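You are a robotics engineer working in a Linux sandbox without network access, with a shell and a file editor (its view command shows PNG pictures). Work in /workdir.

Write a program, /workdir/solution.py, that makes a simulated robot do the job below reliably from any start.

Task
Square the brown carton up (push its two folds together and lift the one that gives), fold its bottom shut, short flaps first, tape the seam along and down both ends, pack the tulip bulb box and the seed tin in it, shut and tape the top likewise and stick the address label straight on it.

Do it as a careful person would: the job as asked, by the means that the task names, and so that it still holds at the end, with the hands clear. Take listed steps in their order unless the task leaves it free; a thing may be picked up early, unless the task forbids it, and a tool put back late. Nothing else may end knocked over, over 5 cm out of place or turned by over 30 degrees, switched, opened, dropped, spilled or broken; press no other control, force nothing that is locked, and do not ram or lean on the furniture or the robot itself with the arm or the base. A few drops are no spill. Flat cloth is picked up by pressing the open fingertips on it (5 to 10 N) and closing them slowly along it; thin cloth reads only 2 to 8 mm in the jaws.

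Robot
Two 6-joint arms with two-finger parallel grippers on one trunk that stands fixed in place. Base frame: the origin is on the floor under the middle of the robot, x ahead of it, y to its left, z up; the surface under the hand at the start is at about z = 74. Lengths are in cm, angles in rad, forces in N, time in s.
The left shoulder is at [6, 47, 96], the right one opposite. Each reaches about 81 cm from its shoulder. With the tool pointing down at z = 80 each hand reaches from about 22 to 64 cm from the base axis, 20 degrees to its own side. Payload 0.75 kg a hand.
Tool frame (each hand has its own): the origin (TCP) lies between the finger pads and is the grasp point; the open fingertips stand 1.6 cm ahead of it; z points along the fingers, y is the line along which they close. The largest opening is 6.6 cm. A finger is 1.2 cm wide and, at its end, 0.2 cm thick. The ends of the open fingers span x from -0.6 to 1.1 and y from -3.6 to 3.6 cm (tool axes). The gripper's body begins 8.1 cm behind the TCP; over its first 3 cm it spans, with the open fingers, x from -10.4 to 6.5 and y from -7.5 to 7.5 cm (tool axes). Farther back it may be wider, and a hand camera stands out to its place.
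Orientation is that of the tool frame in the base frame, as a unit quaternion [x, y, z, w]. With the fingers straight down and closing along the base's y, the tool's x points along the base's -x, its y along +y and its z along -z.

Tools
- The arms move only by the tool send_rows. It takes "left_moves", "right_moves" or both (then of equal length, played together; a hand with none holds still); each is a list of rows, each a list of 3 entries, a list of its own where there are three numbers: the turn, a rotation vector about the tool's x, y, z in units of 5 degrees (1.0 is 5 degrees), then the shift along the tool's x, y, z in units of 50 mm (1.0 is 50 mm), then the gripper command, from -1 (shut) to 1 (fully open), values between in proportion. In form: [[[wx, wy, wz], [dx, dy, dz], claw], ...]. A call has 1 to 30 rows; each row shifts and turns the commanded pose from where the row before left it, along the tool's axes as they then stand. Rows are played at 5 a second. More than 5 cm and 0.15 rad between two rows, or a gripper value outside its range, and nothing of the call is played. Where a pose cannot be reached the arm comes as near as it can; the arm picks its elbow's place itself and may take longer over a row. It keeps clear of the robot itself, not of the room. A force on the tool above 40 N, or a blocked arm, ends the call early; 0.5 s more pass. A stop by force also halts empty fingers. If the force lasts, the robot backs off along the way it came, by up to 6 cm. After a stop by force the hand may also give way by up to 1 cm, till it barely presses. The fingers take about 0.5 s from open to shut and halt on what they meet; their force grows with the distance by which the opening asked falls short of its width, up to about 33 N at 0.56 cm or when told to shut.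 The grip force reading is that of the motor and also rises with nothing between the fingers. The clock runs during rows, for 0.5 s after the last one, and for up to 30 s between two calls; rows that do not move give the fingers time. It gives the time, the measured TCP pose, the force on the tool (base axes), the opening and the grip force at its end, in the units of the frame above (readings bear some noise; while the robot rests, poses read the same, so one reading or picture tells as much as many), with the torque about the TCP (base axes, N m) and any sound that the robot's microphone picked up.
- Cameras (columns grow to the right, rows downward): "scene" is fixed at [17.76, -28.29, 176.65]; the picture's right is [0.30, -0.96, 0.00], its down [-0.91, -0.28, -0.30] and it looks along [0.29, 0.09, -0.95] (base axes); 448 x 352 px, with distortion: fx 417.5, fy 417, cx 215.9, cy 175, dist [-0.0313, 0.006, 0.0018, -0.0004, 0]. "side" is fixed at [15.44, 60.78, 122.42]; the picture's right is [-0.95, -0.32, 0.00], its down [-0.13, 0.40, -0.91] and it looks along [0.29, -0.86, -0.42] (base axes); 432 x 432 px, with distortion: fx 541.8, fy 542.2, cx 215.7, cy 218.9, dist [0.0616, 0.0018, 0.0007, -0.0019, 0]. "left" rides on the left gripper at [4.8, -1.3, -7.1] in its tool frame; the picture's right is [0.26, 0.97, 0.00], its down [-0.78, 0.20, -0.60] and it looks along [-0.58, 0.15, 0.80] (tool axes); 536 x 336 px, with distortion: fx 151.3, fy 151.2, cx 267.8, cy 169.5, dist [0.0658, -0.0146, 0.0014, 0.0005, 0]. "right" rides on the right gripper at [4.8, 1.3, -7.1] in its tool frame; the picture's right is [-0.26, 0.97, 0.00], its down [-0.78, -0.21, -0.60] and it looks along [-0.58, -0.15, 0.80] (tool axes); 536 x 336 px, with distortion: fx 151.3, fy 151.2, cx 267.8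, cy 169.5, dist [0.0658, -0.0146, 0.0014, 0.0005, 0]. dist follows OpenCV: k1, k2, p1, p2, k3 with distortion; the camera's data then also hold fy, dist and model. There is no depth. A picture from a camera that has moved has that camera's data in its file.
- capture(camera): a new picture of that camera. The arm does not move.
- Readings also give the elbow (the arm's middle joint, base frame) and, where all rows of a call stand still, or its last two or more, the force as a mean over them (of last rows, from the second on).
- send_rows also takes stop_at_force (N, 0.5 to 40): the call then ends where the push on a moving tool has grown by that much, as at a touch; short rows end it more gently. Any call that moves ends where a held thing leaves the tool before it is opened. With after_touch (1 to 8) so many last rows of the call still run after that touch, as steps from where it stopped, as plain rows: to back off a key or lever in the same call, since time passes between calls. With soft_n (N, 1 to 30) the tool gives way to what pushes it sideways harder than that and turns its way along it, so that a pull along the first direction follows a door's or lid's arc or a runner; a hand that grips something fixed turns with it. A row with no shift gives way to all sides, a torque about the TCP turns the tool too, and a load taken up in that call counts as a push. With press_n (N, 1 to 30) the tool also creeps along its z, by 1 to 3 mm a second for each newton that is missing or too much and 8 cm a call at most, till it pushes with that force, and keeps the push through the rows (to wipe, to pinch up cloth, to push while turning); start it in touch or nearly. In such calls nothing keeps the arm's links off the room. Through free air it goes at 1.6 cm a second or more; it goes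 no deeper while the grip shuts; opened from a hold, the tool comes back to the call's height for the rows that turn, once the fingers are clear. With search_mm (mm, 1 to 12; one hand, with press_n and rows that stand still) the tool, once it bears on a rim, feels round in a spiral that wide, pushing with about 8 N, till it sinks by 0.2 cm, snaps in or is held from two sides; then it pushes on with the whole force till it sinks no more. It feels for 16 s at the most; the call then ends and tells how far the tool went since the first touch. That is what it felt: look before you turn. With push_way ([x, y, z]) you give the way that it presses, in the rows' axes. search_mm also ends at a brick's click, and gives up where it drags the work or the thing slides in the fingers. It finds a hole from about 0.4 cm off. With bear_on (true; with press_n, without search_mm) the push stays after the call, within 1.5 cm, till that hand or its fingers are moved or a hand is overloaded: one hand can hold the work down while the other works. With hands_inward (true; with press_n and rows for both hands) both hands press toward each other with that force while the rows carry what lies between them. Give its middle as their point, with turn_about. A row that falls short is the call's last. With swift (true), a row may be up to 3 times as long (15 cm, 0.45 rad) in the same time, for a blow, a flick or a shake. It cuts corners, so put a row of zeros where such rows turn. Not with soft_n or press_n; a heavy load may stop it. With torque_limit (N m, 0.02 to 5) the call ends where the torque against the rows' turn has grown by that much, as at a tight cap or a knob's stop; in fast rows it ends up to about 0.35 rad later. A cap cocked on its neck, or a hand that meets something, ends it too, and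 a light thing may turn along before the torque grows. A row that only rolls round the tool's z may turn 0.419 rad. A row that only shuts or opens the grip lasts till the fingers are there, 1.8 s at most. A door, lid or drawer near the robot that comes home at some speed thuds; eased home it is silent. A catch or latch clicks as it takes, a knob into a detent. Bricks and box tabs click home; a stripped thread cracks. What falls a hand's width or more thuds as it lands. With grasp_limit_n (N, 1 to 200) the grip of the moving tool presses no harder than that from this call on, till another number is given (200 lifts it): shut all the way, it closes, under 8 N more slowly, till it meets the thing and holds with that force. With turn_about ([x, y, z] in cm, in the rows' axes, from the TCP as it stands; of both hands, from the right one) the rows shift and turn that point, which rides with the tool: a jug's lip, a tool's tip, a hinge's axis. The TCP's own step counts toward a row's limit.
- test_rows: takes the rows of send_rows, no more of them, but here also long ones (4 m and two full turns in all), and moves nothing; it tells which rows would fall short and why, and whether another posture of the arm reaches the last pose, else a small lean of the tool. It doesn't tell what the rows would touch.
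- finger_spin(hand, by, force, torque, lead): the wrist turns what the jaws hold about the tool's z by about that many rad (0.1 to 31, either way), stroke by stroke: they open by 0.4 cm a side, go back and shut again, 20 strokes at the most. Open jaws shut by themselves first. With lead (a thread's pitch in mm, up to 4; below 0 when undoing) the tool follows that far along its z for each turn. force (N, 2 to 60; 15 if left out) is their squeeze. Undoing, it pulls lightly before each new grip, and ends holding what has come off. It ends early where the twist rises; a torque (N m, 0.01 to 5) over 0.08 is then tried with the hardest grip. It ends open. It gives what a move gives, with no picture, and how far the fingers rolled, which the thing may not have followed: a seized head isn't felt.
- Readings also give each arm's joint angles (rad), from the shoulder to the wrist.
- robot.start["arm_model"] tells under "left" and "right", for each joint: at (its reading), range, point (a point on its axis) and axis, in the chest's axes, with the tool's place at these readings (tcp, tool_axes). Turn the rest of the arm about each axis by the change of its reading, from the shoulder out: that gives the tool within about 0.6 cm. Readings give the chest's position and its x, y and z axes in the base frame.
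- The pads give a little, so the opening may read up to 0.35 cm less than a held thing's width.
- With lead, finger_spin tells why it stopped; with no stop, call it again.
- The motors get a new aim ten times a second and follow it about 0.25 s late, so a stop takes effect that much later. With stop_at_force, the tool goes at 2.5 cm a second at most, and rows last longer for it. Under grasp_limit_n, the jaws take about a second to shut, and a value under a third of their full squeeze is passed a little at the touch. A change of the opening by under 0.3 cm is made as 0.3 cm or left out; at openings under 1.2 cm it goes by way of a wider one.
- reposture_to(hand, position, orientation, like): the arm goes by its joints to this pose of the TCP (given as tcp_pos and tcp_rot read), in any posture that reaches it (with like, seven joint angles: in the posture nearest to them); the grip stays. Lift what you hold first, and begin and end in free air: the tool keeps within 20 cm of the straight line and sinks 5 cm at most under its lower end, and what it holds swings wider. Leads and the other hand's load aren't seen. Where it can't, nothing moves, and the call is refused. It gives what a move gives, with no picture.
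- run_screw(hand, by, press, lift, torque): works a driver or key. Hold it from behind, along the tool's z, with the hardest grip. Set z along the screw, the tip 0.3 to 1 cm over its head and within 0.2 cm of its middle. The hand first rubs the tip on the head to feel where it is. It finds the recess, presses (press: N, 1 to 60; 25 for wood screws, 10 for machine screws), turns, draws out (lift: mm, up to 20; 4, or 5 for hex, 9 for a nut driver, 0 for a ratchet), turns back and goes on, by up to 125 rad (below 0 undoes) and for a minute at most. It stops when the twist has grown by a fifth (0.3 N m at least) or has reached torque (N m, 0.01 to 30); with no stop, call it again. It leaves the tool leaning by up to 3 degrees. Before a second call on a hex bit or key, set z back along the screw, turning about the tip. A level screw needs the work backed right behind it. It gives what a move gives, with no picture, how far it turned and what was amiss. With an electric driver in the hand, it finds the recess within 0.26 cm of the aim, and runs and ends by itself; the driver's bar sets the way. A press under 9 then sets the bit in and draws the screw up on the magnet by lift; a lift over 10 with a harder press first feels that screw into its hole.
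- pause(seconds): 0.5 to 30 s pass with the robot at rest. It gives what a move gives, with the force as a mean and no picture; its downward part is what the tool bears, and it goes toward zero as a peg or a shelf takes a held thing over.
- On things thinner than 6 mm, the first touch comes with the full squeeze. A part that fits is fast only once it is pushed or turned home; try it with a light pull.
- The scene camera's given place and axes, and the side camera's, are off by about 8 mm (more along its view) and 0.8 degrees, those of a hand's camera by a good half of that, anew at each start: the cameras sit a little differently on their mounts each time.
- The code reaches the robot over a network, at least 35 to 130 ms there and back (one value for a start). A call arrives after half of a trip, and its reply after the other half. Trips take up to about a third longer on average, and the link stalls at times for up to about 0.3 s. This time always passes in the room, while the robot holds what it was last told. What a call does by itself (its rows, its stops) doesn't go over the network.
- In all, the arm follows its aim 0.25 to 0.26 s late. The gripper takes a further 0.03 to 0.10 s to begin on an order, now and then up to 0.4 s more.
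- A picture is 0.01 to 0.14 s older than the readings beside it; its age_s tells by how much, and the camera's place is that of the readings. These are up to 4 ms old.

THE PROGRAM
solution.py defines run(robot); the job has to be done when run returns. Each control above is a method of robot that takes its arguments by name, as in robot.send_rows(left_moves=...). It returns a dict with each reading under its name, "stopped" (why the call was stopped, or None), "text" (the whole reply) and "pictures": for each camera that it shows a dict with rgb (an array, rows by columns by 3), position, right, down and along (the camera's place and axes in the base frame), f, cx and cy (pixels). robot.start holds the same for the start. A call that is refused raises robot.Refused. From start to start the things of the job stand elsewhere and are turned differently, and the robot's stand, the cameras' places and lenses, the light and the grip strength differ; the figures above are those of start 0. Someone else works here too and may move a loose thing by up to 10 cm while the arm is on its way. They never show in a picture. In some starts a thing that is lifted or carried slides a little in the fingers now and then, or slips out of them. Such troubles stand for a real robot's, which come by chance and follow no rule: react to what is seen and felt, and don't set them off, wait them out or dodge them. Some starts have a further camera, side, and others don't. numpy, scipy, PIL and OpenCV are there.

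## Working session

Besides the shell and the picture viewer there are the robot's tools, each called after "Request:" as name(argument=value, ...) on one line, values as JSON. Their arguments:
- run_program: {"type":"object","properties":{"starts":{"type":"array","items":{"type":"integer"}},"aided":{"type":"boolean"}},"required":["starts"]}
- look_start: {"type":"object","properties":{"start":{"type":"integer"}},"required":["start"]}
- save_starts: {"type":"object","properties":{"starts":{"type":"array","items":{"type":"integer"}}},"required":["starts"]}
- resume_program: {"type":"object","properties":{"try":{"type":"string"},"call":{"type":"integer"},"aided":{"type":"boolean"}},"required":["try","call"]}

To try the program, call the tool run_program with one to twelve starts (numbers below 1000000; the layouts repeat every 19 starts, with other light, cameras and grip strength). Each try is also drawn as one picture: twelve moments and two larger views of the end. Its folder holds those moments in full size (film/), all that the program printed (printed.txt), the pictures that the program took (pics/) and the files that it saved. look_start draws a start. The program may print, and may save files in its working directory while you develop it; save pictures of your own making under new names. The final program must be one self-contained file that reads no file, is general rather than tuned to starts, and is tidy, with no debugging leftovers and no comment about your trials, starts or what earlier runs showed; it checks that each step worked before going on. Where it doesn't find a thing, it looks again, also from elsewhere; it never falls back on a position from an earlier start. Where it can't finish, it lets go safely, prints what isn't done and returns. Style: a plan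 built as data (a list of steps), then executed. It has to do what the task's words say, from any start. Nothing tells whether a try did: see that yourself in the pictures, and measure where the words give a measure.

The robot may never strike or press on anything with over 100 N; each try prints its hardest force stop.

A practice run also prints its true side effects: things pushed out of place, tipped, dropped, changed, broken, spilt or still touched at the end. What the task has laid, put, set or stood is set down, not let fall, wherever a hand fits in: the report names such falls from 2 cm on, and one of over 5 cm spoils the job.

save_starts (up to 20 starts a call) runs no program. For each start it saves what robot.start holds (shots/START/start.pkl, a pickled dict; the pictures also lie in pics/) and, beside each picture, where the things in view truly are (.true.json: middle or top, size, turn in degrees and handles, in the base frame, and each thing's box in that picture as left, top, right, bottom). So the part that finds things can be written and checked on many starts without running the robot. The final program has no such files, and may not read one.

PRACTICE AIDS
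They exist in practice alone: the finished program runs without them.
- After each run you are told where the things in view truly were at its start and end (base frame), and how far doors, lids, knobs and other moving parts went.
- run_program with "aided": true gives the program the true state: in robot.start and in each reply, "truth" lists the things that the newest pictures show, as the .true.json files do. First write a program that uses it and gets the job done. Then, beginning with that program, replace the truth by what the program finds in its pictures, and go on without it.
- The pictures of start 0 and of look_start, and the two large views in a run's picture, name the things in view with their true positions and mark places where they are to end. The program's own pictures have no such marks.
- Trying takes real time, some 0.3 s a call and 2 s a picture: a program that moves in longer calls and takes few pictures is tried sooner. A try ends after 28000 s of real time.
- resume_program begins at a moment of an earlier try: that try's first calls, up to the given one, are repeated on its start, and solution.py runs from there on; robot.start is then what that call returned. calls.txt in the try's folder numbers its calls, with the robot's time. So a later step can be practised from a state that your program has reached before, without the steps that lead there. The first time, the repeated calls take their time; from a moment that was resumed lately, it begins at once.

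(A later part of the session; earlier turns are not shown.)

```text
truly, at the end (base frame, cm): brown carton middle [42.3, -8.2, 79.2], turned -67.0 degrees; tulip bulb box middle [35.5, -11.0, 78.0], turned -160.0 degrees; brown carton inside top [35.2, -11.1, 74.8], turned -67.0 degrees; seed tin middle [34.4, -5.1, 78.5], turned 77.0 degrees; address label middle [38.6, -9.7, 84.6], turned -158.0 degrees; red tape gun middle [40.6, -66.5, 76.9], turned 32.0 degrees
truly, parts that move: brown carton left top flap turns from 90 (shut) to 0 (open) degrees: 0 at the start, -3.8 to 98.3 on the way, 90 at the end; brown carton left wall turns from 90 (shut) to 0 (open) degrees: 2 at the start, 2 to 135 on the way, 88 at the end; brown carton left bottom flap turns from 90 (shut) to 0 (open) degrees: 0 at the start, 0 to 91.3 on the way, 89.7 at the end; brown carton back wall turns from 90 (shut) to 0 (open) degrees: 178 at the start, 45 to 178 on the way, 92 at the end; brown carton front bottom flap turns from 90 (shut) to 0 (open) degrees: 0 at the start, -1.5 to 90.3 on the way, 90 at the end; brown carton back bottom flap turns from 90 (shut) to 0 (open) degrees: 0 at the start, -11.3 to 90.4 on the way, 90 at the end; brown carton right wall turns from 90 (shut) to 0 (open) degrees: 2 at the start, 2 to 135 on the way, 88 at the end; brown carton right bottom flap turns from 90 (shut) to 0 (open) degrees: -0 at the start, -0 to 136.9 on the way, 89.7 at the end

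start 58: the program ran to its end; ended at 1355 s after 880 calls; force stops 0; side effects: none; picture: runs/115_start58/film.png
truly, at the start (base frame, cm): tulip bulb box middle [40.5, -3.3, 77.5], turned -2.0 degrees; brown carton inside top [40.5, -22.0, 81.8], turned -90.0 degrees; seed tin middle [47.4, 8.4, 77.7], turned -31.0 degrees; address label middle [59.0, 1.5, 81.5], turned -90.0 degrees; brown carton left bottom flap middle [36.5, -19.0, 74.8], turned to 0.0 degrees (shut 90.0, open 0.0); brown carton front bottom flap middle [36.1, -22.0, 74.2], turned to 0.0 degrees (shut 90.0, open 0.0); brown carton left wall middle [45.0, -19.0, 74.8], turned to 2.0 degrees (shut 90.0, open 0.0); brown carton back bottom flap middle [36.1, -37.0, 75.1], turned to 0.0 degrees (shut 90.0, open 0.0); brown carton back wall middle [45.0, -37.0, 75.1], turned to 178.0 degrees (shut 90.0, open 0.0); brown carton right bottom flap middle [36.5, -40.0, 74.4], turned to -0.0 degrees (shut 90.0, open 0.0); brown carton left top flap middle [53.5, -19.0, 74.8], turned to 0.0 degrees (shut 90.0, open 0.0); brown carton right wall middle [45.0, -40.0, 74.4], turned to 2.0 degrees (shut 90.0, open 0.0); brown carton front top flap middle [53.9, -22.0, 74.2], turned to 0.0 degrees (shut 90.0, open 0.0); brown carton back top flap middle [53.9, -37.0, 75.1], turned to 0.0 degrees (shut 90.0, open 0.0); brown carton right top flap middle [53.5, -40.0, 74.4], turned to -0.0 degrees (shut 90.0, open 0.0); label feeder middle [61.6, 1.5, 77.7], turned -90.0 degrees
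truly, at the end (base frame, cm): brown carton middle [49.1, -10.7, 79.2], turned -62.0 degrees; tulip bulb box middle [42.4, -14.2, 77.8], turned 26.0 degrees; brown carton inside top [42.3, -14.2, 74.8], turned -62.0 degrees; seed tin middle [41.1, -8.3, 78.5], turned 85.0 degrees; address label middle [45.3, -12.3, 84.5], turned -155.0 degrees
truly, parts that move: brown carton left bottom flap turns from 90 (shut) to 0 (open) degrees: 0 at the start, 0 to 102 on the way, 89.7 at the end; brown carton front bottom flap turns from 90 (shut) to 0 (open) degrees: 0 at the start, 0 to 90.3 on the way, 90 at the end; brown carton left wall turns from 90 (shut) to 0 (open) degrees: 2 at the start, 2 to 135 on the way, 88.6 at the end; brown carton back bottom flap turns from 90 (shut) to 0 (open) degrees: 0 at the start, -6 to 90.3 on the way, 90 at the end; brown carton back wall turns from 90 (shut) to 0 (open) degrees: 178 at the start, 45 to 178 on the way, 91.4 at the end; brown carton right bottom flap turns from 90 (shut) to 0 (open) degrees: -0 at the start, -0 to 137.5 on the way, 89.7 at the end; brown carton left top flap turns from 90 (shut) to 0 (open) degrees: 0 at the start, -1.5 to 91.8 on the way, 89.9 at the end; brown carton right wall turns from 90 (shut) to 0 (open) degrees: 2 at the start, 2 to 135 on the way, 88.6 at the end
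Trouble with 'stand the tulip bulb box out of the way': the tulip bulb box has been moved
Trouble with 'fold the bottom's far long flap': the far flap did not fold
Trouble with 'tape the bottom': the tape did not stick to the left end

start 59: the program ran to its end; ended at 1103 s after 749 calls; force stops 0; side effects: none; picture: runs/115_start59/film.png
truly, at the start (base frame, cm): brown carton middle [38.5, -20.2, 74.2], turned -79.0 degrees; tulip bulb box middle [35.2, -0.4, 77.5], turned 172.0 degrees; brown carton inside top [34.1, -21.0, 81.8], turned -79.0 degrees; seed tin middle [40.1, 13.6, 77.7], turned 23.0 degrees; address label middle [47.0, 0.7, 81.5], turned -97.0 degrees; brown carton back bottom flap middle [32.5, -36.6, 75.1], turned to 0.0 degrees (shut 90.0, open 0.0); brown carton back wall middle [41.3, -34.9, 75.1], turned to 178.0 degrees (shut 90.0, open 0.0); brown carton right bottom flap middle [33.5, -39.5, 74.4], turned to -0.0 degrees (shut 90.0, open 0.0); brown carton front bottom flap middle [29.8, -21.8, 74.2], turned to 0.0 degrees (shut 90.0, open 0.0); label feeder middle [49.6, 0.4, 77.7], turned -97.0 degrees; brown carton right wall middle [41.8, -37.9, 74.4], turned to 2.0 degrees (shut 90.0, open 0.0); brown carton left bottom flap middle [29.6, -18.8, 74.8], turned to 0.0 degrees (shut 90.0, open 0.0); brown carton left wall middle [38.0, -17.2, 74.8], turned to 2.0 degrees (shut 90.0, open 0.0); brown carton back top flap middle [50.0, -33.3, 75.1], turned to 0.0 degrees (shut 90.0, open 0.0); brown carton front top flap middle [47.2, -18.6, 74.2], turned to 0.0 degrees (shut 90.0, open 0.0); brown carton left top flap middle [46.3, -15.7, 74.8], turned to 0.0 degrees (shut 90.0, open 0.0)
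truly, at the end (base frame, cm): brown carton middle [41.9, -17.8, 79.2], turned -78.0 degrees; tulip bulb box middle [34.3, -19.3, 78.0], turned -171.0 degrees; brown carton inside top [34.4, -19.5, 74.8], turned -78.0 degrees; seed tin middle [34.2, -13.0, 78.5], turned 130.0 degrees; address label middle [47.0, 0.7, 81.5], turned -97.0 degrees; red tape gun middle [38.8, -53.8, 76.9], turned 1.0 degrees; brown carton right top flap middle [35.8, -26.5, 84.0], turned to 88.6 degrees (shut 90.0, open 0.0); brown carton right wall middle [36.7, -30.2, 79.2], turned to 87.9 degrees (shut 90.0, open 0.0)
truly, parts that move: brown carton back bottom flap turns from 90 (shut) to 0 (open) degrees: 0 at the start, -11.3 to 90.4 on the way, 90 at the end; brown carton back wall turns from 90 (shut) to 0 (open) degrees: 178 at the start, 45 to 178 on the way, 92 at the end; brown carton right bottom flap turns from 90 (shut) to 0 (open) degrees: -0 at the start, -0 to 131 on the way, 89.7 at the end; brown carton front bottom flap turns from 90 (shut) to 0 (open) degrees: 0 at the start, -9.2 to 90.3 on the way, 90 at the end; brown carton right wall turns from 90 (shut) to 0 (open) degrees: 2 at the start, 2 to 135 on the way, 87.9 at the end; brown carton left bottom flap turns from 90 (shut) to 0 (open) degrees: 0 at the start, 0 to 98.5 on the way, 89.7 at the end; brown carton left wall turns from 90 (shut) to 0 (open) degrees: 2 at the start, 2 to 135 on the way, 88 at the end; brown carton back top flap turns from 90 (shut) to 0 (open) degrees: 0 at the start, -2.4 to 90.3 on the way, 53.1 at the end
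Trouble with 'slide the flat carton to where there is room': the flat carton did not come along
Trouble with 'tape the top': the tape did not stick to the left end
Trouble with 'tape the top': the tape did not stick to the left end
Trouble with letting go: stopped in row 1 (right hand): the held thing left the tool; the commanded pose is now the measured one
Trouble with 'take the tape gun again': stopped in row 14 (right hand): the held thing left the tool; the commanded pose is now the measured one
Trouble with 'tape the top': the tape did not stick to the left end
GAVE UP at 22

start 60: the program ran to its end; ended at 1030 s after 679 calls; force stops 0; side effects: none; picture: runs/115_start60/film.png
truly, at the start (base frame, cm): tulip bulb box middle [36.4, 3.7, 77.5], turned 53.0 degrees; brown carton inside top [44.4, -15.0, 81.8], turned -101.0 degrees; seed tin middle [31.9, 22.2, 77.7], turned -168.0 degrees; address label middle [52.2, 4.2, 81.5], turned -99.0 degrees; brown carton back bottom flap middle [37.1, -28.8, 75.1], turned to 0.0 degrees (shut 90.0, open 0.0); brown carton back wall middle [45.8, -30.6, 75.1], turned to 178.0 degrees (shut 90.0, open 0.0); brown carton right bottom flap middle [36.9, -31.9, 74.4], turned to -0.0 degrees (shut 90.0, open 0.0); brown carton front bottom flap middle [40.0, -14.1, 74.2], turned to 0.0 degrees (shut 90.0, open 0.0); brown carton left bottom flap middle [41.0, -11.3, 74.8], turned to 0.0 degrees (shut 90.0, open 0.0); brown carton right wall middle [45.2, -33.5, 74.4], turned to 2.0 degrees (shut 90.0, open 0.0); brown carton left wall middle [49.3, -12.9, 74.8], turned to 2.0 degrees (shut 90.0, open 0.0); label feeder middle [54.7, 3.8, 77.7], turned -99.0 degrees; brown carton back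 top flap middle [54.5, -32.3, 75.1], turned to 0.0 degrees (shut 90.0, open 0.0); brown carton front top flap middle [57.5, -17.6, 74.2], turned to 0.0 degrees (shut 90.0, open 0.0); brown carton left top flap middle [57.7, -14.6, 74.8], turned to 0.0 degrees (shut 90.0, open 0.0); red tape gun middle [43.9, -51.2, 76.9], turned 16.0 degrees
truly, at the end (base frame, cm): brown carton middle [45.3, -7.0, 79.2], turned -63.0 degrees; tulip bulb box middle [38.6, -10.5, 77.8], turned 26.0 degrees; brown carton inside top [38.5, -10.5, 74.8], turned -63.0 degrees; seed tin middle [37.1, -4.9, 78.5], turned -56.0 degrees; address label middle [41.6, -9.1, 84.5], turned -155.0 degrees; red tape gun middle [44.1, -51.3, 76.9], turned 15.0 degrees
truly, parts that move: brown carton back bottom flap turns from 90 (shut) to 0 (open) degrees: 0 at the start, -6.6 to 90.5 on the way, 90 at the end; brown carton back wall turns from 90 (shut) to 0 (open) degrees: 178 at the start, 45 to 178 on the way, 91.5 at the end; brown carton right bottom flap turns from 90 (shut) to 0 (open) degrees: -0 at the start, -0 to 134.7 on the way, 89.7 at the end; brown carton front bottom flap turns from 90 (shut) to 0 (open) degrees: 0 at the start, 0 to 90.3 on the way, 90 at the end; brown carton left bottom flap turns from 90 (shut) to 0 (open) degrees: 0 at the start, 0 to 98.3 on the way, 89.7 at the end; brown carton right wall turns from 90 (shut) to 0 (open) degrees: 2 at the start, 2 to 135 on the way, 88.5 at the end; brown carton left wall turns from 90 (shut) to 0 (open) degrees: 2 at the start, 2 to 135 on the way, 88.5 at the end; brown carton back top flap turns from 90 (shut) to 0 (open) degrees: 0 at the start, -0.6 to 90.3 on the way, 90.2 at the end

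start 61: the program ran to its end; ended at 1035 s after 705 calls; force stops 0; side effects: none; picture: runs/115_start61/film.png
truly, at the start (base frame, cm): brown carton middle [36.9, -9.4, 74.2], turned -96.0 degrees; tulip bulb box middle [34.3, 11.4, 77.5], turned -30.0 degrees; brown carton inside top [32.4, -8.9, 81.8], turned -96.0 degrees; seed tin middle [30.4, 23.0, 77.7], turned 141.0 degrees; address label middle [55.1, 17.2, 81.5], turned -88.0 degrees; brown carton back wall middle [35.3, -24.3, 75.1], turned to 178.0 degrees (shut 90.0, open 0.0); brown carton left wall middle [37.2, -6.4, 74.8], turned to 2.0 degrees (shut 90.0, open 0.0); brown carton front bottom flap middle [28.0, -8.4, 74.2], turned to 0.0 degrees (shut 90.0, open 0.0); brown carton left bottom flap middle [28.8, -5.5, 74.8], turned to 0.0 degrees (shut 90.0, open 0.0); brown carton back bottom flap middle [26.4, -23.3, 75.1], turned to 0.0 degrees (shut 90.0, open 0.0); brown carton right wall middle [35.0, -27.3, 74.4], turned to 2.0 degrees (shut 90.0, open 0.0); brown carton right bottom flap middle [26.5, -26.4, 74.4], turned to -0.0 degrees (shut 90.0, open 0.0); brown carton left top flap middle [45.6, -7.3, 74.8], turned to 0.0 degrees (shut 90.0, open 0.0); brown carton front top flap middle [45.7, -10.3, 74.2], turned to 0.0 degrees (shut 90.0, open 0.0); brown carton back top flap middle [44.1, -25.2, 75.1], turned to 0.0 degrees (shut 90.0, open 0.0); brown carton right top flap middle [43.4, -28.2, 74.4], turned to -0.0 degrees (shut 90.0, open 0.0)
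truly, at the end (base frame, cm): brown carton middle [46.4, -5.9, 79.2], turned -60.0 degrees; tulip bulb box middle [39.5, -9.9, 77.8], turned 27.0 degrees; brown carton inside top [39.7, -9.7, 74.8], turned -60.0 degrees; seed tin middle [38.0, -4.2, 78.5], turned -104.0 degrees; address label middle [42.9, -8.3, 84.5], turned -152.0 degrees
truly, parts that move: brown carton back wall turns from 90 (shut) to 0 (open) degrees: 178 at the start, 45 to 178 on the way, 91.1 at the end; brown carton left wall turns from 90 (shut) to 0 (open) degrees: 2 at the start, 2 to 135 on the way, 88.9 at the end; brown carton front bottom flap turns from 90 (shut) to 0 (open) degrees: 0 at the start, 0 to 90.3 on the way, 90 at the end; brown carton left bottom flap turns from 90 (shut) to 0 (open) degrees: 0 at the start, 0 to 105.5 on the way, 89.7 at the end; brown carton back bottom flap turns from 90 (shut) to 0 (open) degrees: 0 at the start, -5.9 to 90.5 on the way, 90 at the end; brown carton right wall turns from 90 (shut) to 0 (open) degrees: 2 at the start, 2 to 135 on the way, 88.9 at the end; brown carton right bottom flap turns from 90 (shut) to 0 (open) degrees: -0 at the start, -0 to 141 on the way, 89.7 at the end; brown carton left top flap turns from 90 (shut) to 0 (open) degrees: 0 at the start, -3.9 to 96 on the way, 90 at the end
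Trouble with 'fold the bottom's far long flap': the far flap did not fold

start 62: the program ran to its end; ended at 1150 s after 783 calls; force stops 0; side effects: order label is still touched; picture: runs/115_start62/film.png
truly, at the start (base frame, cm): brown carton middle [38.9, -20.7, 74.2], turned -83.0 degrees; tulip bulb box middle [37.7, 1.1, 77.5], turned -22.0 degrees; brown carton inside top [34.4, -21.3, 81.8], turned -83.0 degrees; seed tin middle [34.9, 12.7, 77.7], turned 31.0 degrees; address label middle [59.1, 3.6, 81.5], turned -65.0 degrees; brown carton back wall middle [40.6, -35.6, 75.1], turned to 178.0 degrees (shut 90.0, open 0.0); brown carton back top flap middle [49.5, -34.6, 75.1], turned to 0.0 degrees (shut 90.0, open 0.0); brown carton right wall middle [41.0, -38.6, 74.4], turned to 2.0 degrees (shut 90.0, open 0.0); brown carton back bottom flap middle [31.8, -36.7, 75.1], turned to 0.0 degrees (shut 90.0, open 0.0); brown carton right bottom flap middle [32.5, -39.6, 74.4], turned to -0.0 degrees (shut 90.0, open 0.0); brown carton front top flap middle [47.7, -19.7, 74.2], turned to 0.0 degrees (shut 90.0, open 0.0); brown carton left wall middle [38.5, -17.8, 74.8], turned to 2.0 degrees (shut 90.0, open 0.0); brown carton left top flap middle [47.0, -16.8, 74.8], turned to 0.0 degrees (shut 90.0, open 0.0); red tape gun middle [42.5, -56.2, 76.9], turned 11.0 degrees; brown carton front bottom flap middle [30.1, -21.8, 74.2], turned to 0.0 degrees (shut 90.0, open 0.0); brown carton left bottom flap middle [30.1, -18.7, 74.8], turned to 0.0 degrees (shut 90.0, open 0.0)
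truly, at the end (base frame, cm): brown carton middle [52.1, -17.1, 79.2], turned -66.0 degrees; tulip bulb box middle [44.8, -20.3, 77.9], turned 24.0 degrees; brown carton inside top [45.1, -20.2, 74.8], turned -66.0 degrees; seed tin middle [44.4, -14.5, 78.5], turned 134.0 degrees; address label middle [42.0, 13.4, 125.7], turned -156.0 degrees; brown carton right top flap middle [47.9, -26.7, 83.9], turned to 89.9 degrees (shut 90.0, open 0.0); brown carton front top flap middle [48.6, -18.7, 84.3], turned to 90.2 degrees (shut 90.0, open 0.0); brown carton right wall middle [49.5, -30.2, 79.2], turned to 88.3 degrees (shut 90.0, open 0.0); brown carton back top flap middle [41.7, -22.2, 84.3], turned to 90.2 degrees (shut 90.0, open 0.0); leaflet middle [75.8, -36.0, 87.3], turned -88.0 degrees; brown carton left top flap middle [42.5, -14.1, 83.9], turned to 89.9 degrees (shut 90.0, open 0.0); brown carton back wall middle [38.2, -23.7, 79.2], turned to 91.7 degrees (shut 90.0, open 0.0); brown carton right bottom flap middle [47.9, -26.7, 74.5], turned to 89.7 degrees (shut 90.0, open 0.0); brown carton front bottom flap middle [48.6, -18.7, 74.2], turned to 90.0 degrees (shut 90.0, open 0.0); brown carton back bottom flap middle [41.7, -22.2, 74.2], turned to 90.0 degrees (shut 90.0, open 0.0); red tape gun middle [42.7, -56.4, 76.9], turned 11.0 degrees
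truly, parts that move: brown carton back wall turns from 90 (shut) to 0 (open) degrees: 178 at the start, 45 to 178 on the way, 91.7 at the end; brown carton back top flap turns from 90 (shut) to 0 (open) degrees: 0 at the start, -2.2 to 90.3 on the way, 90.2 at the end; brown carton right wall turns from 90 (shut) to 0 (open) degrees: 2 at the start, 2 to 135 on the way, 88.3 at the end; brown carton back bottom flap turns from 90 (shut) to 0 (open) degrees: 0 at the start, -8.6 to 90.4 on the way, 90 at the end; brown carton right bottom flap turns from 90 (shut) to 0 (open) degrees: -0 at the start, -0 to 130.9 on the way, 89.7 at the end; brown carton front top flap turns from 90 (shut) to 0 (open) degrees: 0 at the start, 0 to 90.4 on the way, 90.2 at the end; brown carton left wall turns from 90 (shut) to 0 (open) degrees: 2 at the start, 2 to 135 on the way, 88.3 at the end; brown carton left top flap turns from 90 (shut) to 0 (open) degrees: 0 at the start, -5.3 to 96.8 on the way, 89.9 at the end
Trouble with 'make room at the label feeder': the carton did not come along
Trouble with 'stick the label on': the left hand cannot reach [ 47. -14.  86.]
Trouble with letting go: the left arm cannot change its posture
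Trouble with letting go: the left arm cannot change its posture
Trouble with letting go: the left arm cannot change its posture
Trouble with letting go: the left arm cannot change its posture
Trouble with letting go: the left arm cannot change its posture
Trouble with letting go: the left arm cannot change its posture
GAVE UP at 26

start 63: the program ran to its end; ended at 1059 s after 722 calls; force stops 0; side effects: none; picture: runs/115_start63/film.png
truly, at the start (base frame, cm): brown carton middle [36.5, -21.0, 74.2], turned -82.0 degrees; tulip bulb box middle [28.7, 4.3, 77.5], turned -4.0 degrees; brown carton inside top [32.1, -21.6, 81.8], turned -82.0 degrees; seed tin middle [24.1, 14.9, 77.7], turned 22.0 degrees; address label middle [47.0, 12.0, 81.5], turned -66.0 degrees; label feeder middle [49.3, 13.1, 77.7], turned -66.0 degrees; brown carton left wall middle [36.1, -18.0, 74.8], turned to 2.0 degrees (shut 90.0, open 0.0); brown carton left bottom flap middle [27.7, -19.2, 74.8], turned to 0.0 degrees (shut 90.0, open 0.0); brown carton front bottom flap middle [27.7, -22.2, 74.2], turned to 0.0 degrees (shut 90.0, open 0.0); brown carton back wall middle [38.6, -35.8, 75.1], turned to 178.0 degrees (shut 90.0, open 0.0); brown carton back bottom flap middle [29.8, -37.0, 75.1], turned to 0.0 degrees (shut 90.0, open 0.0); brown carton left top flap middle [44.5, -16.8, 74.8], turned to 0.0 degrees (shut 90.0, open 0.0); brown carton front top flap middle [45.3, -19.7, 74.2], turned to 0.0 degrees (shut 90.0, open 0.0); brown carton right wall middle [39.0, -38.8, 74.4], turned to 2.0 degrees (shut 90.0, open 0.0); brown carton right bottom flap middle [30.6, -40.0, 74.4], turned to -0.0 degrees (shut 90.0, open 0.0); brown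 carton back top flap middle [47.4, -34.6, 75.1], turned to 0.0 degrees (shut 90.0, open 0.0)
truly, at the end (base frame, cm): brown carton middle [43.1, -7.4, 79.2], turned -62.0 degrees; tulip bulb box middle [36.9, -11.0, 77.8], turned 26.0 degrees; brown carton inside top [36.4, -11.1, 74.8], turned -62.0 degrees; seed tin middle [35.0, -5.5, 78.5], turned 104.0 degrees; address label middle [39.8, -9.5, 84.5], turned -153.0 degrees; red tape gun middle [37.5, -54.4, 76.9], turned -4.0 degrees
truly, parts that move: brown carton left wall turns from 90 (shut) to 0 (open) degrees: 2 at the start, 2 to 134.9 on the way, 88.5 at the end; brown carton left bottom flap turns from 90 (shut) to 0 (open) degrees: 0 at the start, 0 to 95 on the way, 89.7 at the end; brown carton front bottom flap turns from 90 (shut) to 0 (open) degrees: 0 at the start, -0.1 to 90.3 on the way, 90 at the end; brown carton back wall turns from 90 (shut) to 0 (open) degrees: 178 at the start, 45.1 to 178 on the way, 91.5 at the end; brown carton back bottom flap turns from 90 (shut) to 0 (open) degrees: 0 at the start, -11.3 to 90.4 on the way, 90 at the end; brown carton left top flap turns from 90 (shut) to 0 (open) degrees: 0 at the start, -2.4 to 97.7 on the way, 90 at the end; brown carton front top flap turns from 90 (shut) to 0 (open) degrees: 0 at the start, -0.6 to 90.3 on the way, 90.3 at the end; brown carton right wall turns from 90 (shut) to 0 (open) degrees: 2 at the start, 2 to 134.9 on the way, 88.5 at the end
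Trouble with 'stand the tulip bulb box out of the way': stopped in row 5 (left hand): the held thing left the tool; the commanded pose is now the measured one

start 64: the program ran to its end; ended at 723 s after 493 calls; force stops 0; side effects: none; picture: runs/115_start64/film.png
truly, at the start (base frame, cm): brown carton middle [35.8, -10.6, 74.2], turned -88.0 degrees; tulip bulb box middle [29.3, 10.2, 77.5], turned 1.0 degrees; brown carton inside top [31.4, -10.7, 81.8], turned -88.0 degrees; seed tin middle [27.2, 18.5, 77.7], turned -98.0 degrees; address label middle [48.2, 11.5, 81.5], turned -112.0 degrees; brown carton left bottom flap middle [27.2, -7.9, 74.8], turned to 0.0 degrees (shut 90.0, open 0.0); brown carton front bottom flap middle [26.9, -10.9, 74.2], turned to 0.0 degrees (shut 90.0, open 0.0); label feeder middle [50.6, 10.5, 77.7], turned -112.0 degrees; brown carton left wall middle [35.7, -7.6, 74.8], turned to 2.0 degrees (shut 90.0, open 0.0); brown carton back bottom flap middle [27.5, -25.9, 75.1], turned to 0.0 degrees (shut 90.0, open 0.0); brown carton back wall middle [36.4, -25.6, 75.1], turned to 178.0 degrees (shut 90.0, open 0.0); brown carton left top flap middle [44.2, -7.2, 74.8], turned to 0.0 degrees (shut 90.0, open 0.0); brown carton front top flap middle [44.7, -10.2, 74.2], turned to 0.0 degrees (shut 90.0, open 0.0); brown carton right bottom flap middle [28.0, -28.9, 74.4], turned to -0.0 degrees (shut 90.0, open 0.0); brown carton right wall middle [36.5, -28.6, 74.4], turned to 2.0 degrees (shut 90.0, open 0.0); brown carton back top flap middle [45.3, -25.2, 75.1], turned to 0.0 degrees (shut 90.0, open 0.0)
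truly, at the end (base frame, cm): brown carton middle [43.8, 0.8, 79.2], turned -69.0 degrees; tulip bulb box middle [36.4, -2.0, 78.1], turned 16.0 degrees; brown carton inside top [36.7, -2.0, 74.8], turned -69.0 degrees; seed tin middle [36.1, 3.6, 78.5], turned -29.0 degrees; address label middle [48.2, 11.5, 81.5], turned -112.0 degrees; red tape gun middle [36.5, -49.1, 76.9], turned 19.0 degrees; brown carton left top flap middle [32.8, 7.8, 87.7], turned to -1.4 degrees (shut 90.0, open 0.0); brown carton left wall middle [32.9, 7.7, 79.2], turned to 87.7 degrees (shut 90.0, open 0.0)
truly, parts that move: brown carton left bottom flap turns from 90 (shut) to 0 (open) degrees: 0 at the start, 0 to 94.7 on the way, 89.9 at the end; brown carton front bottom flap turns from 90 (shut) to 0 (open) degrees: 0 at the start, 0 to 90.3 on the way, 90.2 at the end; brown carton left wall turns from 90 (shut) to 0 (open) degrees: 2 at the start, 2 to 135 on the way, 87.7 at the end; brown carton back bottom flap turns from 90 (shut) to 0 (open) degrees: 0 at the start, -8.4 to 90.4 on the way, 90.2 at the end; brown carton back wall turns from 90 (shut) to 0 (open) degrees: 178 at the start, 45 to 178 on the way, 92.3 at the end; brown carton left top flap turns from 90 (shut) to 0 (open) degrees: 0 at the start, -3.3 to 2.3 on the way, -1.4 at the end; brown carton front top flap turns from 90 (shut) to 0 (open) degrees: 0 at the start, 0 to 4.3 on the way, 0.5 at the end; brown carton right bottom flap turns from 90 (shut) to 0 (open) degrees: -0 at the start, -0 to 135 on the way, 89.9 at the end
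Trouble with 'pack the seed tin': the seed tin is not to be seen
Trouble with 'pack the seed tin': the seed tin is not to be seen
Trouble with 'pack the seed tin': the seed tin is not to be seen
GAVE UP at 16

start 65: the program ran to its end; ended at 1083 s after 728 calls; force stops 0; side effects: none; picture: runs/115_start65/film.png
truly, at the start (base frame, cm): brown carton middle [38.8, -20.0, 74.2], turned -81.0 degrees; tulip bulb box middle [27.4, 3.6, 77.5], turned -33.0 degrees; brown carton inside top [34.4, -20.7, 81.8], turned -81.0 degrees; seed tin middle [31.5, 17.3, 77.7], turned -39.0 degrees; address label middle [48.3, 6.1, 81.5], turned -85.0 degrees; label feeder middle [50.9, 6.3, 77.7], turned -85.0 degrees; brown carton back wall middle [41.1, -34.8, 75.1], turned to 178.0 degrees (shut 90.0, open 0.0); brown carton left wall middle [38.4, -17.0, 74.8], turned to 2.0 degrees (shut 90.0, open 0.0); brown carton back bottom flap middle [32.3, -36.2, 75.1], turned to 0.0 degrees (shut 90.0, open 0.0); brown carton front bottom flap middle [30.1, -21.4, 74.2], turned to 0.0 degrees (shut 90.0, open 0.0); brown carton left bottom flap middle [30.0, -18.3, 74.8], turned to 0.0 degrees (shut 90.0, open 0.0); brown carton right bottom flap middle [33.1, -39.1, 74.4], turned to -0.0 degrees (shut 90.0, open 0.0); brown carton back top flap middle [49.9, -33.5, 75.1], turned to 0.0 degrees (shut 90.0, open 0.0); brown carton left top flap middle [46.8, -15.8, 74.8], turned to 0.0 degrees (shut 90.0, open 0.0); brown carton front top flap middle [47.6, -18.7, 74.2], turned to 0.0 degrees (shut 90.0, open 0.0); brown carton right top flap middle [49.9, -36.5, 74.4], turned to -0.0 degrees (shut 90.0, open 0.0)
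truly, at the end (base frame, cm): brown carton middle [42.4, -8.5, 79.2], turned -68.0 degrees; tulip bulb box middle [35.5, -11.1, 78.0], turned 18.0 degrees; brown carton inside top [35.3, -11.3, 74.8], turned -68.0 degrees; seed tin middle [34.4, -5.1, 78.5], turned 65.0 degrees; address label middle [38.0, -10.1, 84.5], turned -159.0 degrees; red tape gun middle [37.5, -55.1, 76.9], turned -1.0 degrees
truly, parts that move: brown carton back wall turns from 90 (shut) to 0 (open) degrees: 178 at the start, 45 to 178 on the way, 91.6 at the end; brown carton left wall turns from 90 (shut) to 0 (open) degrees: 2 at the start, 2 to 135 on the way, 88.4 at the end; brown carton back bottom flap turns from 90 (shut) to 0 (open) degrees: 0 at the start, -6.6 to 90.3 on the way, 90 at the end; brown carton front bottom flap turns from 90 (shut) to 0 (open) degrees: 0 at the start, 0 to 90.3 on the way, 90 at the end; brown carton left bottom flap turns from 90 (shut) to 0 (open) degrees: 0 at the start, 0 to 95.9 on the way, 89.7 at the end; brown carton right bottom flap turns from 90 (shut) to 0 (open) degrees: -0 at the start, -0 to 130.9 on the way, 89.7 at the end; brown carton back top flap turns from 90 (shut) to 0 (open) degrees: 0 at the start, -1 to 90.3 on the way, 90.2 at the end; brown carton left top flap turns from 90 (shut) to 0 (open) degrees: 0 at the start, -6.1 to 98.7 on the way, 90 at the end
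Trouble with 'stand the tulip bulb box out of the way': the tulip bulb box has been moved
Trouble with 'take the tape gun again': stopped in row 10 (right hand): the held thing left the tool; the commanded pose is now the measured one
```

```bash
cd /workdir && ls && ls runs | tail -30 && wc -l src/*.py
```

```text
a1.py
a2.py
a3.py
a4.py
a5.py
body.py
core.py
dev.py
dev_old.py
e.py
e1.py
e2.py
e3.py
e_close.py
e_flaps.py
e_label0.py
e_long.py
e_spread.py
e_spread2.py
e_square.py
e_stand.py
e_tape0.py
e_tape1.py
e_tape2.py
e_tape3.py
ed.py
ev.py
fv.py
g.pkl
guns.json
h.pkl
lay.py
lay2.py
lay3.py
lay4.py
lg.sh
lib0.py
ma.sh
mk.py
mock.py
mock2.py
mock_extra.py
pics
q.py
reg.py
runs
shots
solution.py
src
start0
sv.py
t1.py
t10.py
t11.py
t12.py
t13.py
t14.py
t15.py
t16.py
t2.py
t20.py
t21.py
t22.py
t23.py
t24.py
t25.py
t26.py
t27.py
t28.py
t29.py
t3.py
t30.py
t31.py
t32.py
t33.py
t34.py
t35.py
t36.py
t37.sh
t38.py
t39.py
t4.py
t40.py
t41.py
t42.py
t43.py
t44.py
t5.py
t6.py
t7.py
t8.py
t9.py
tools_m.py
v
vt.py
111_start53
111_start54
112_start36
112_start48
112_start49
112_start50
112_start53
112_start54
113_start20
113_start36
113_start53
113_start54
113_start56
114_start53
114_start54
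114_start56
114_start57
115_start32
115_start36
115_start50
115_start52
115_start58
115_start59
115_start60
115_start61
115_start62
115_start63
115_start64
115_start65
mock
   214 src/10_geometry.py
   260 src/20_rig.py
   254 src/30_camera.py
    95 src/35_fit.py
   106 src/40_things.py
   176 src/45_job.py
   212 src/55_square.py
   184 src/60_close.py
   215 src/65_tape.py
   183 src/70_pack.py
    74 src/75_label.py
   206 src/80_plan.py
   288 src/85_steps.py
  2467 total
```

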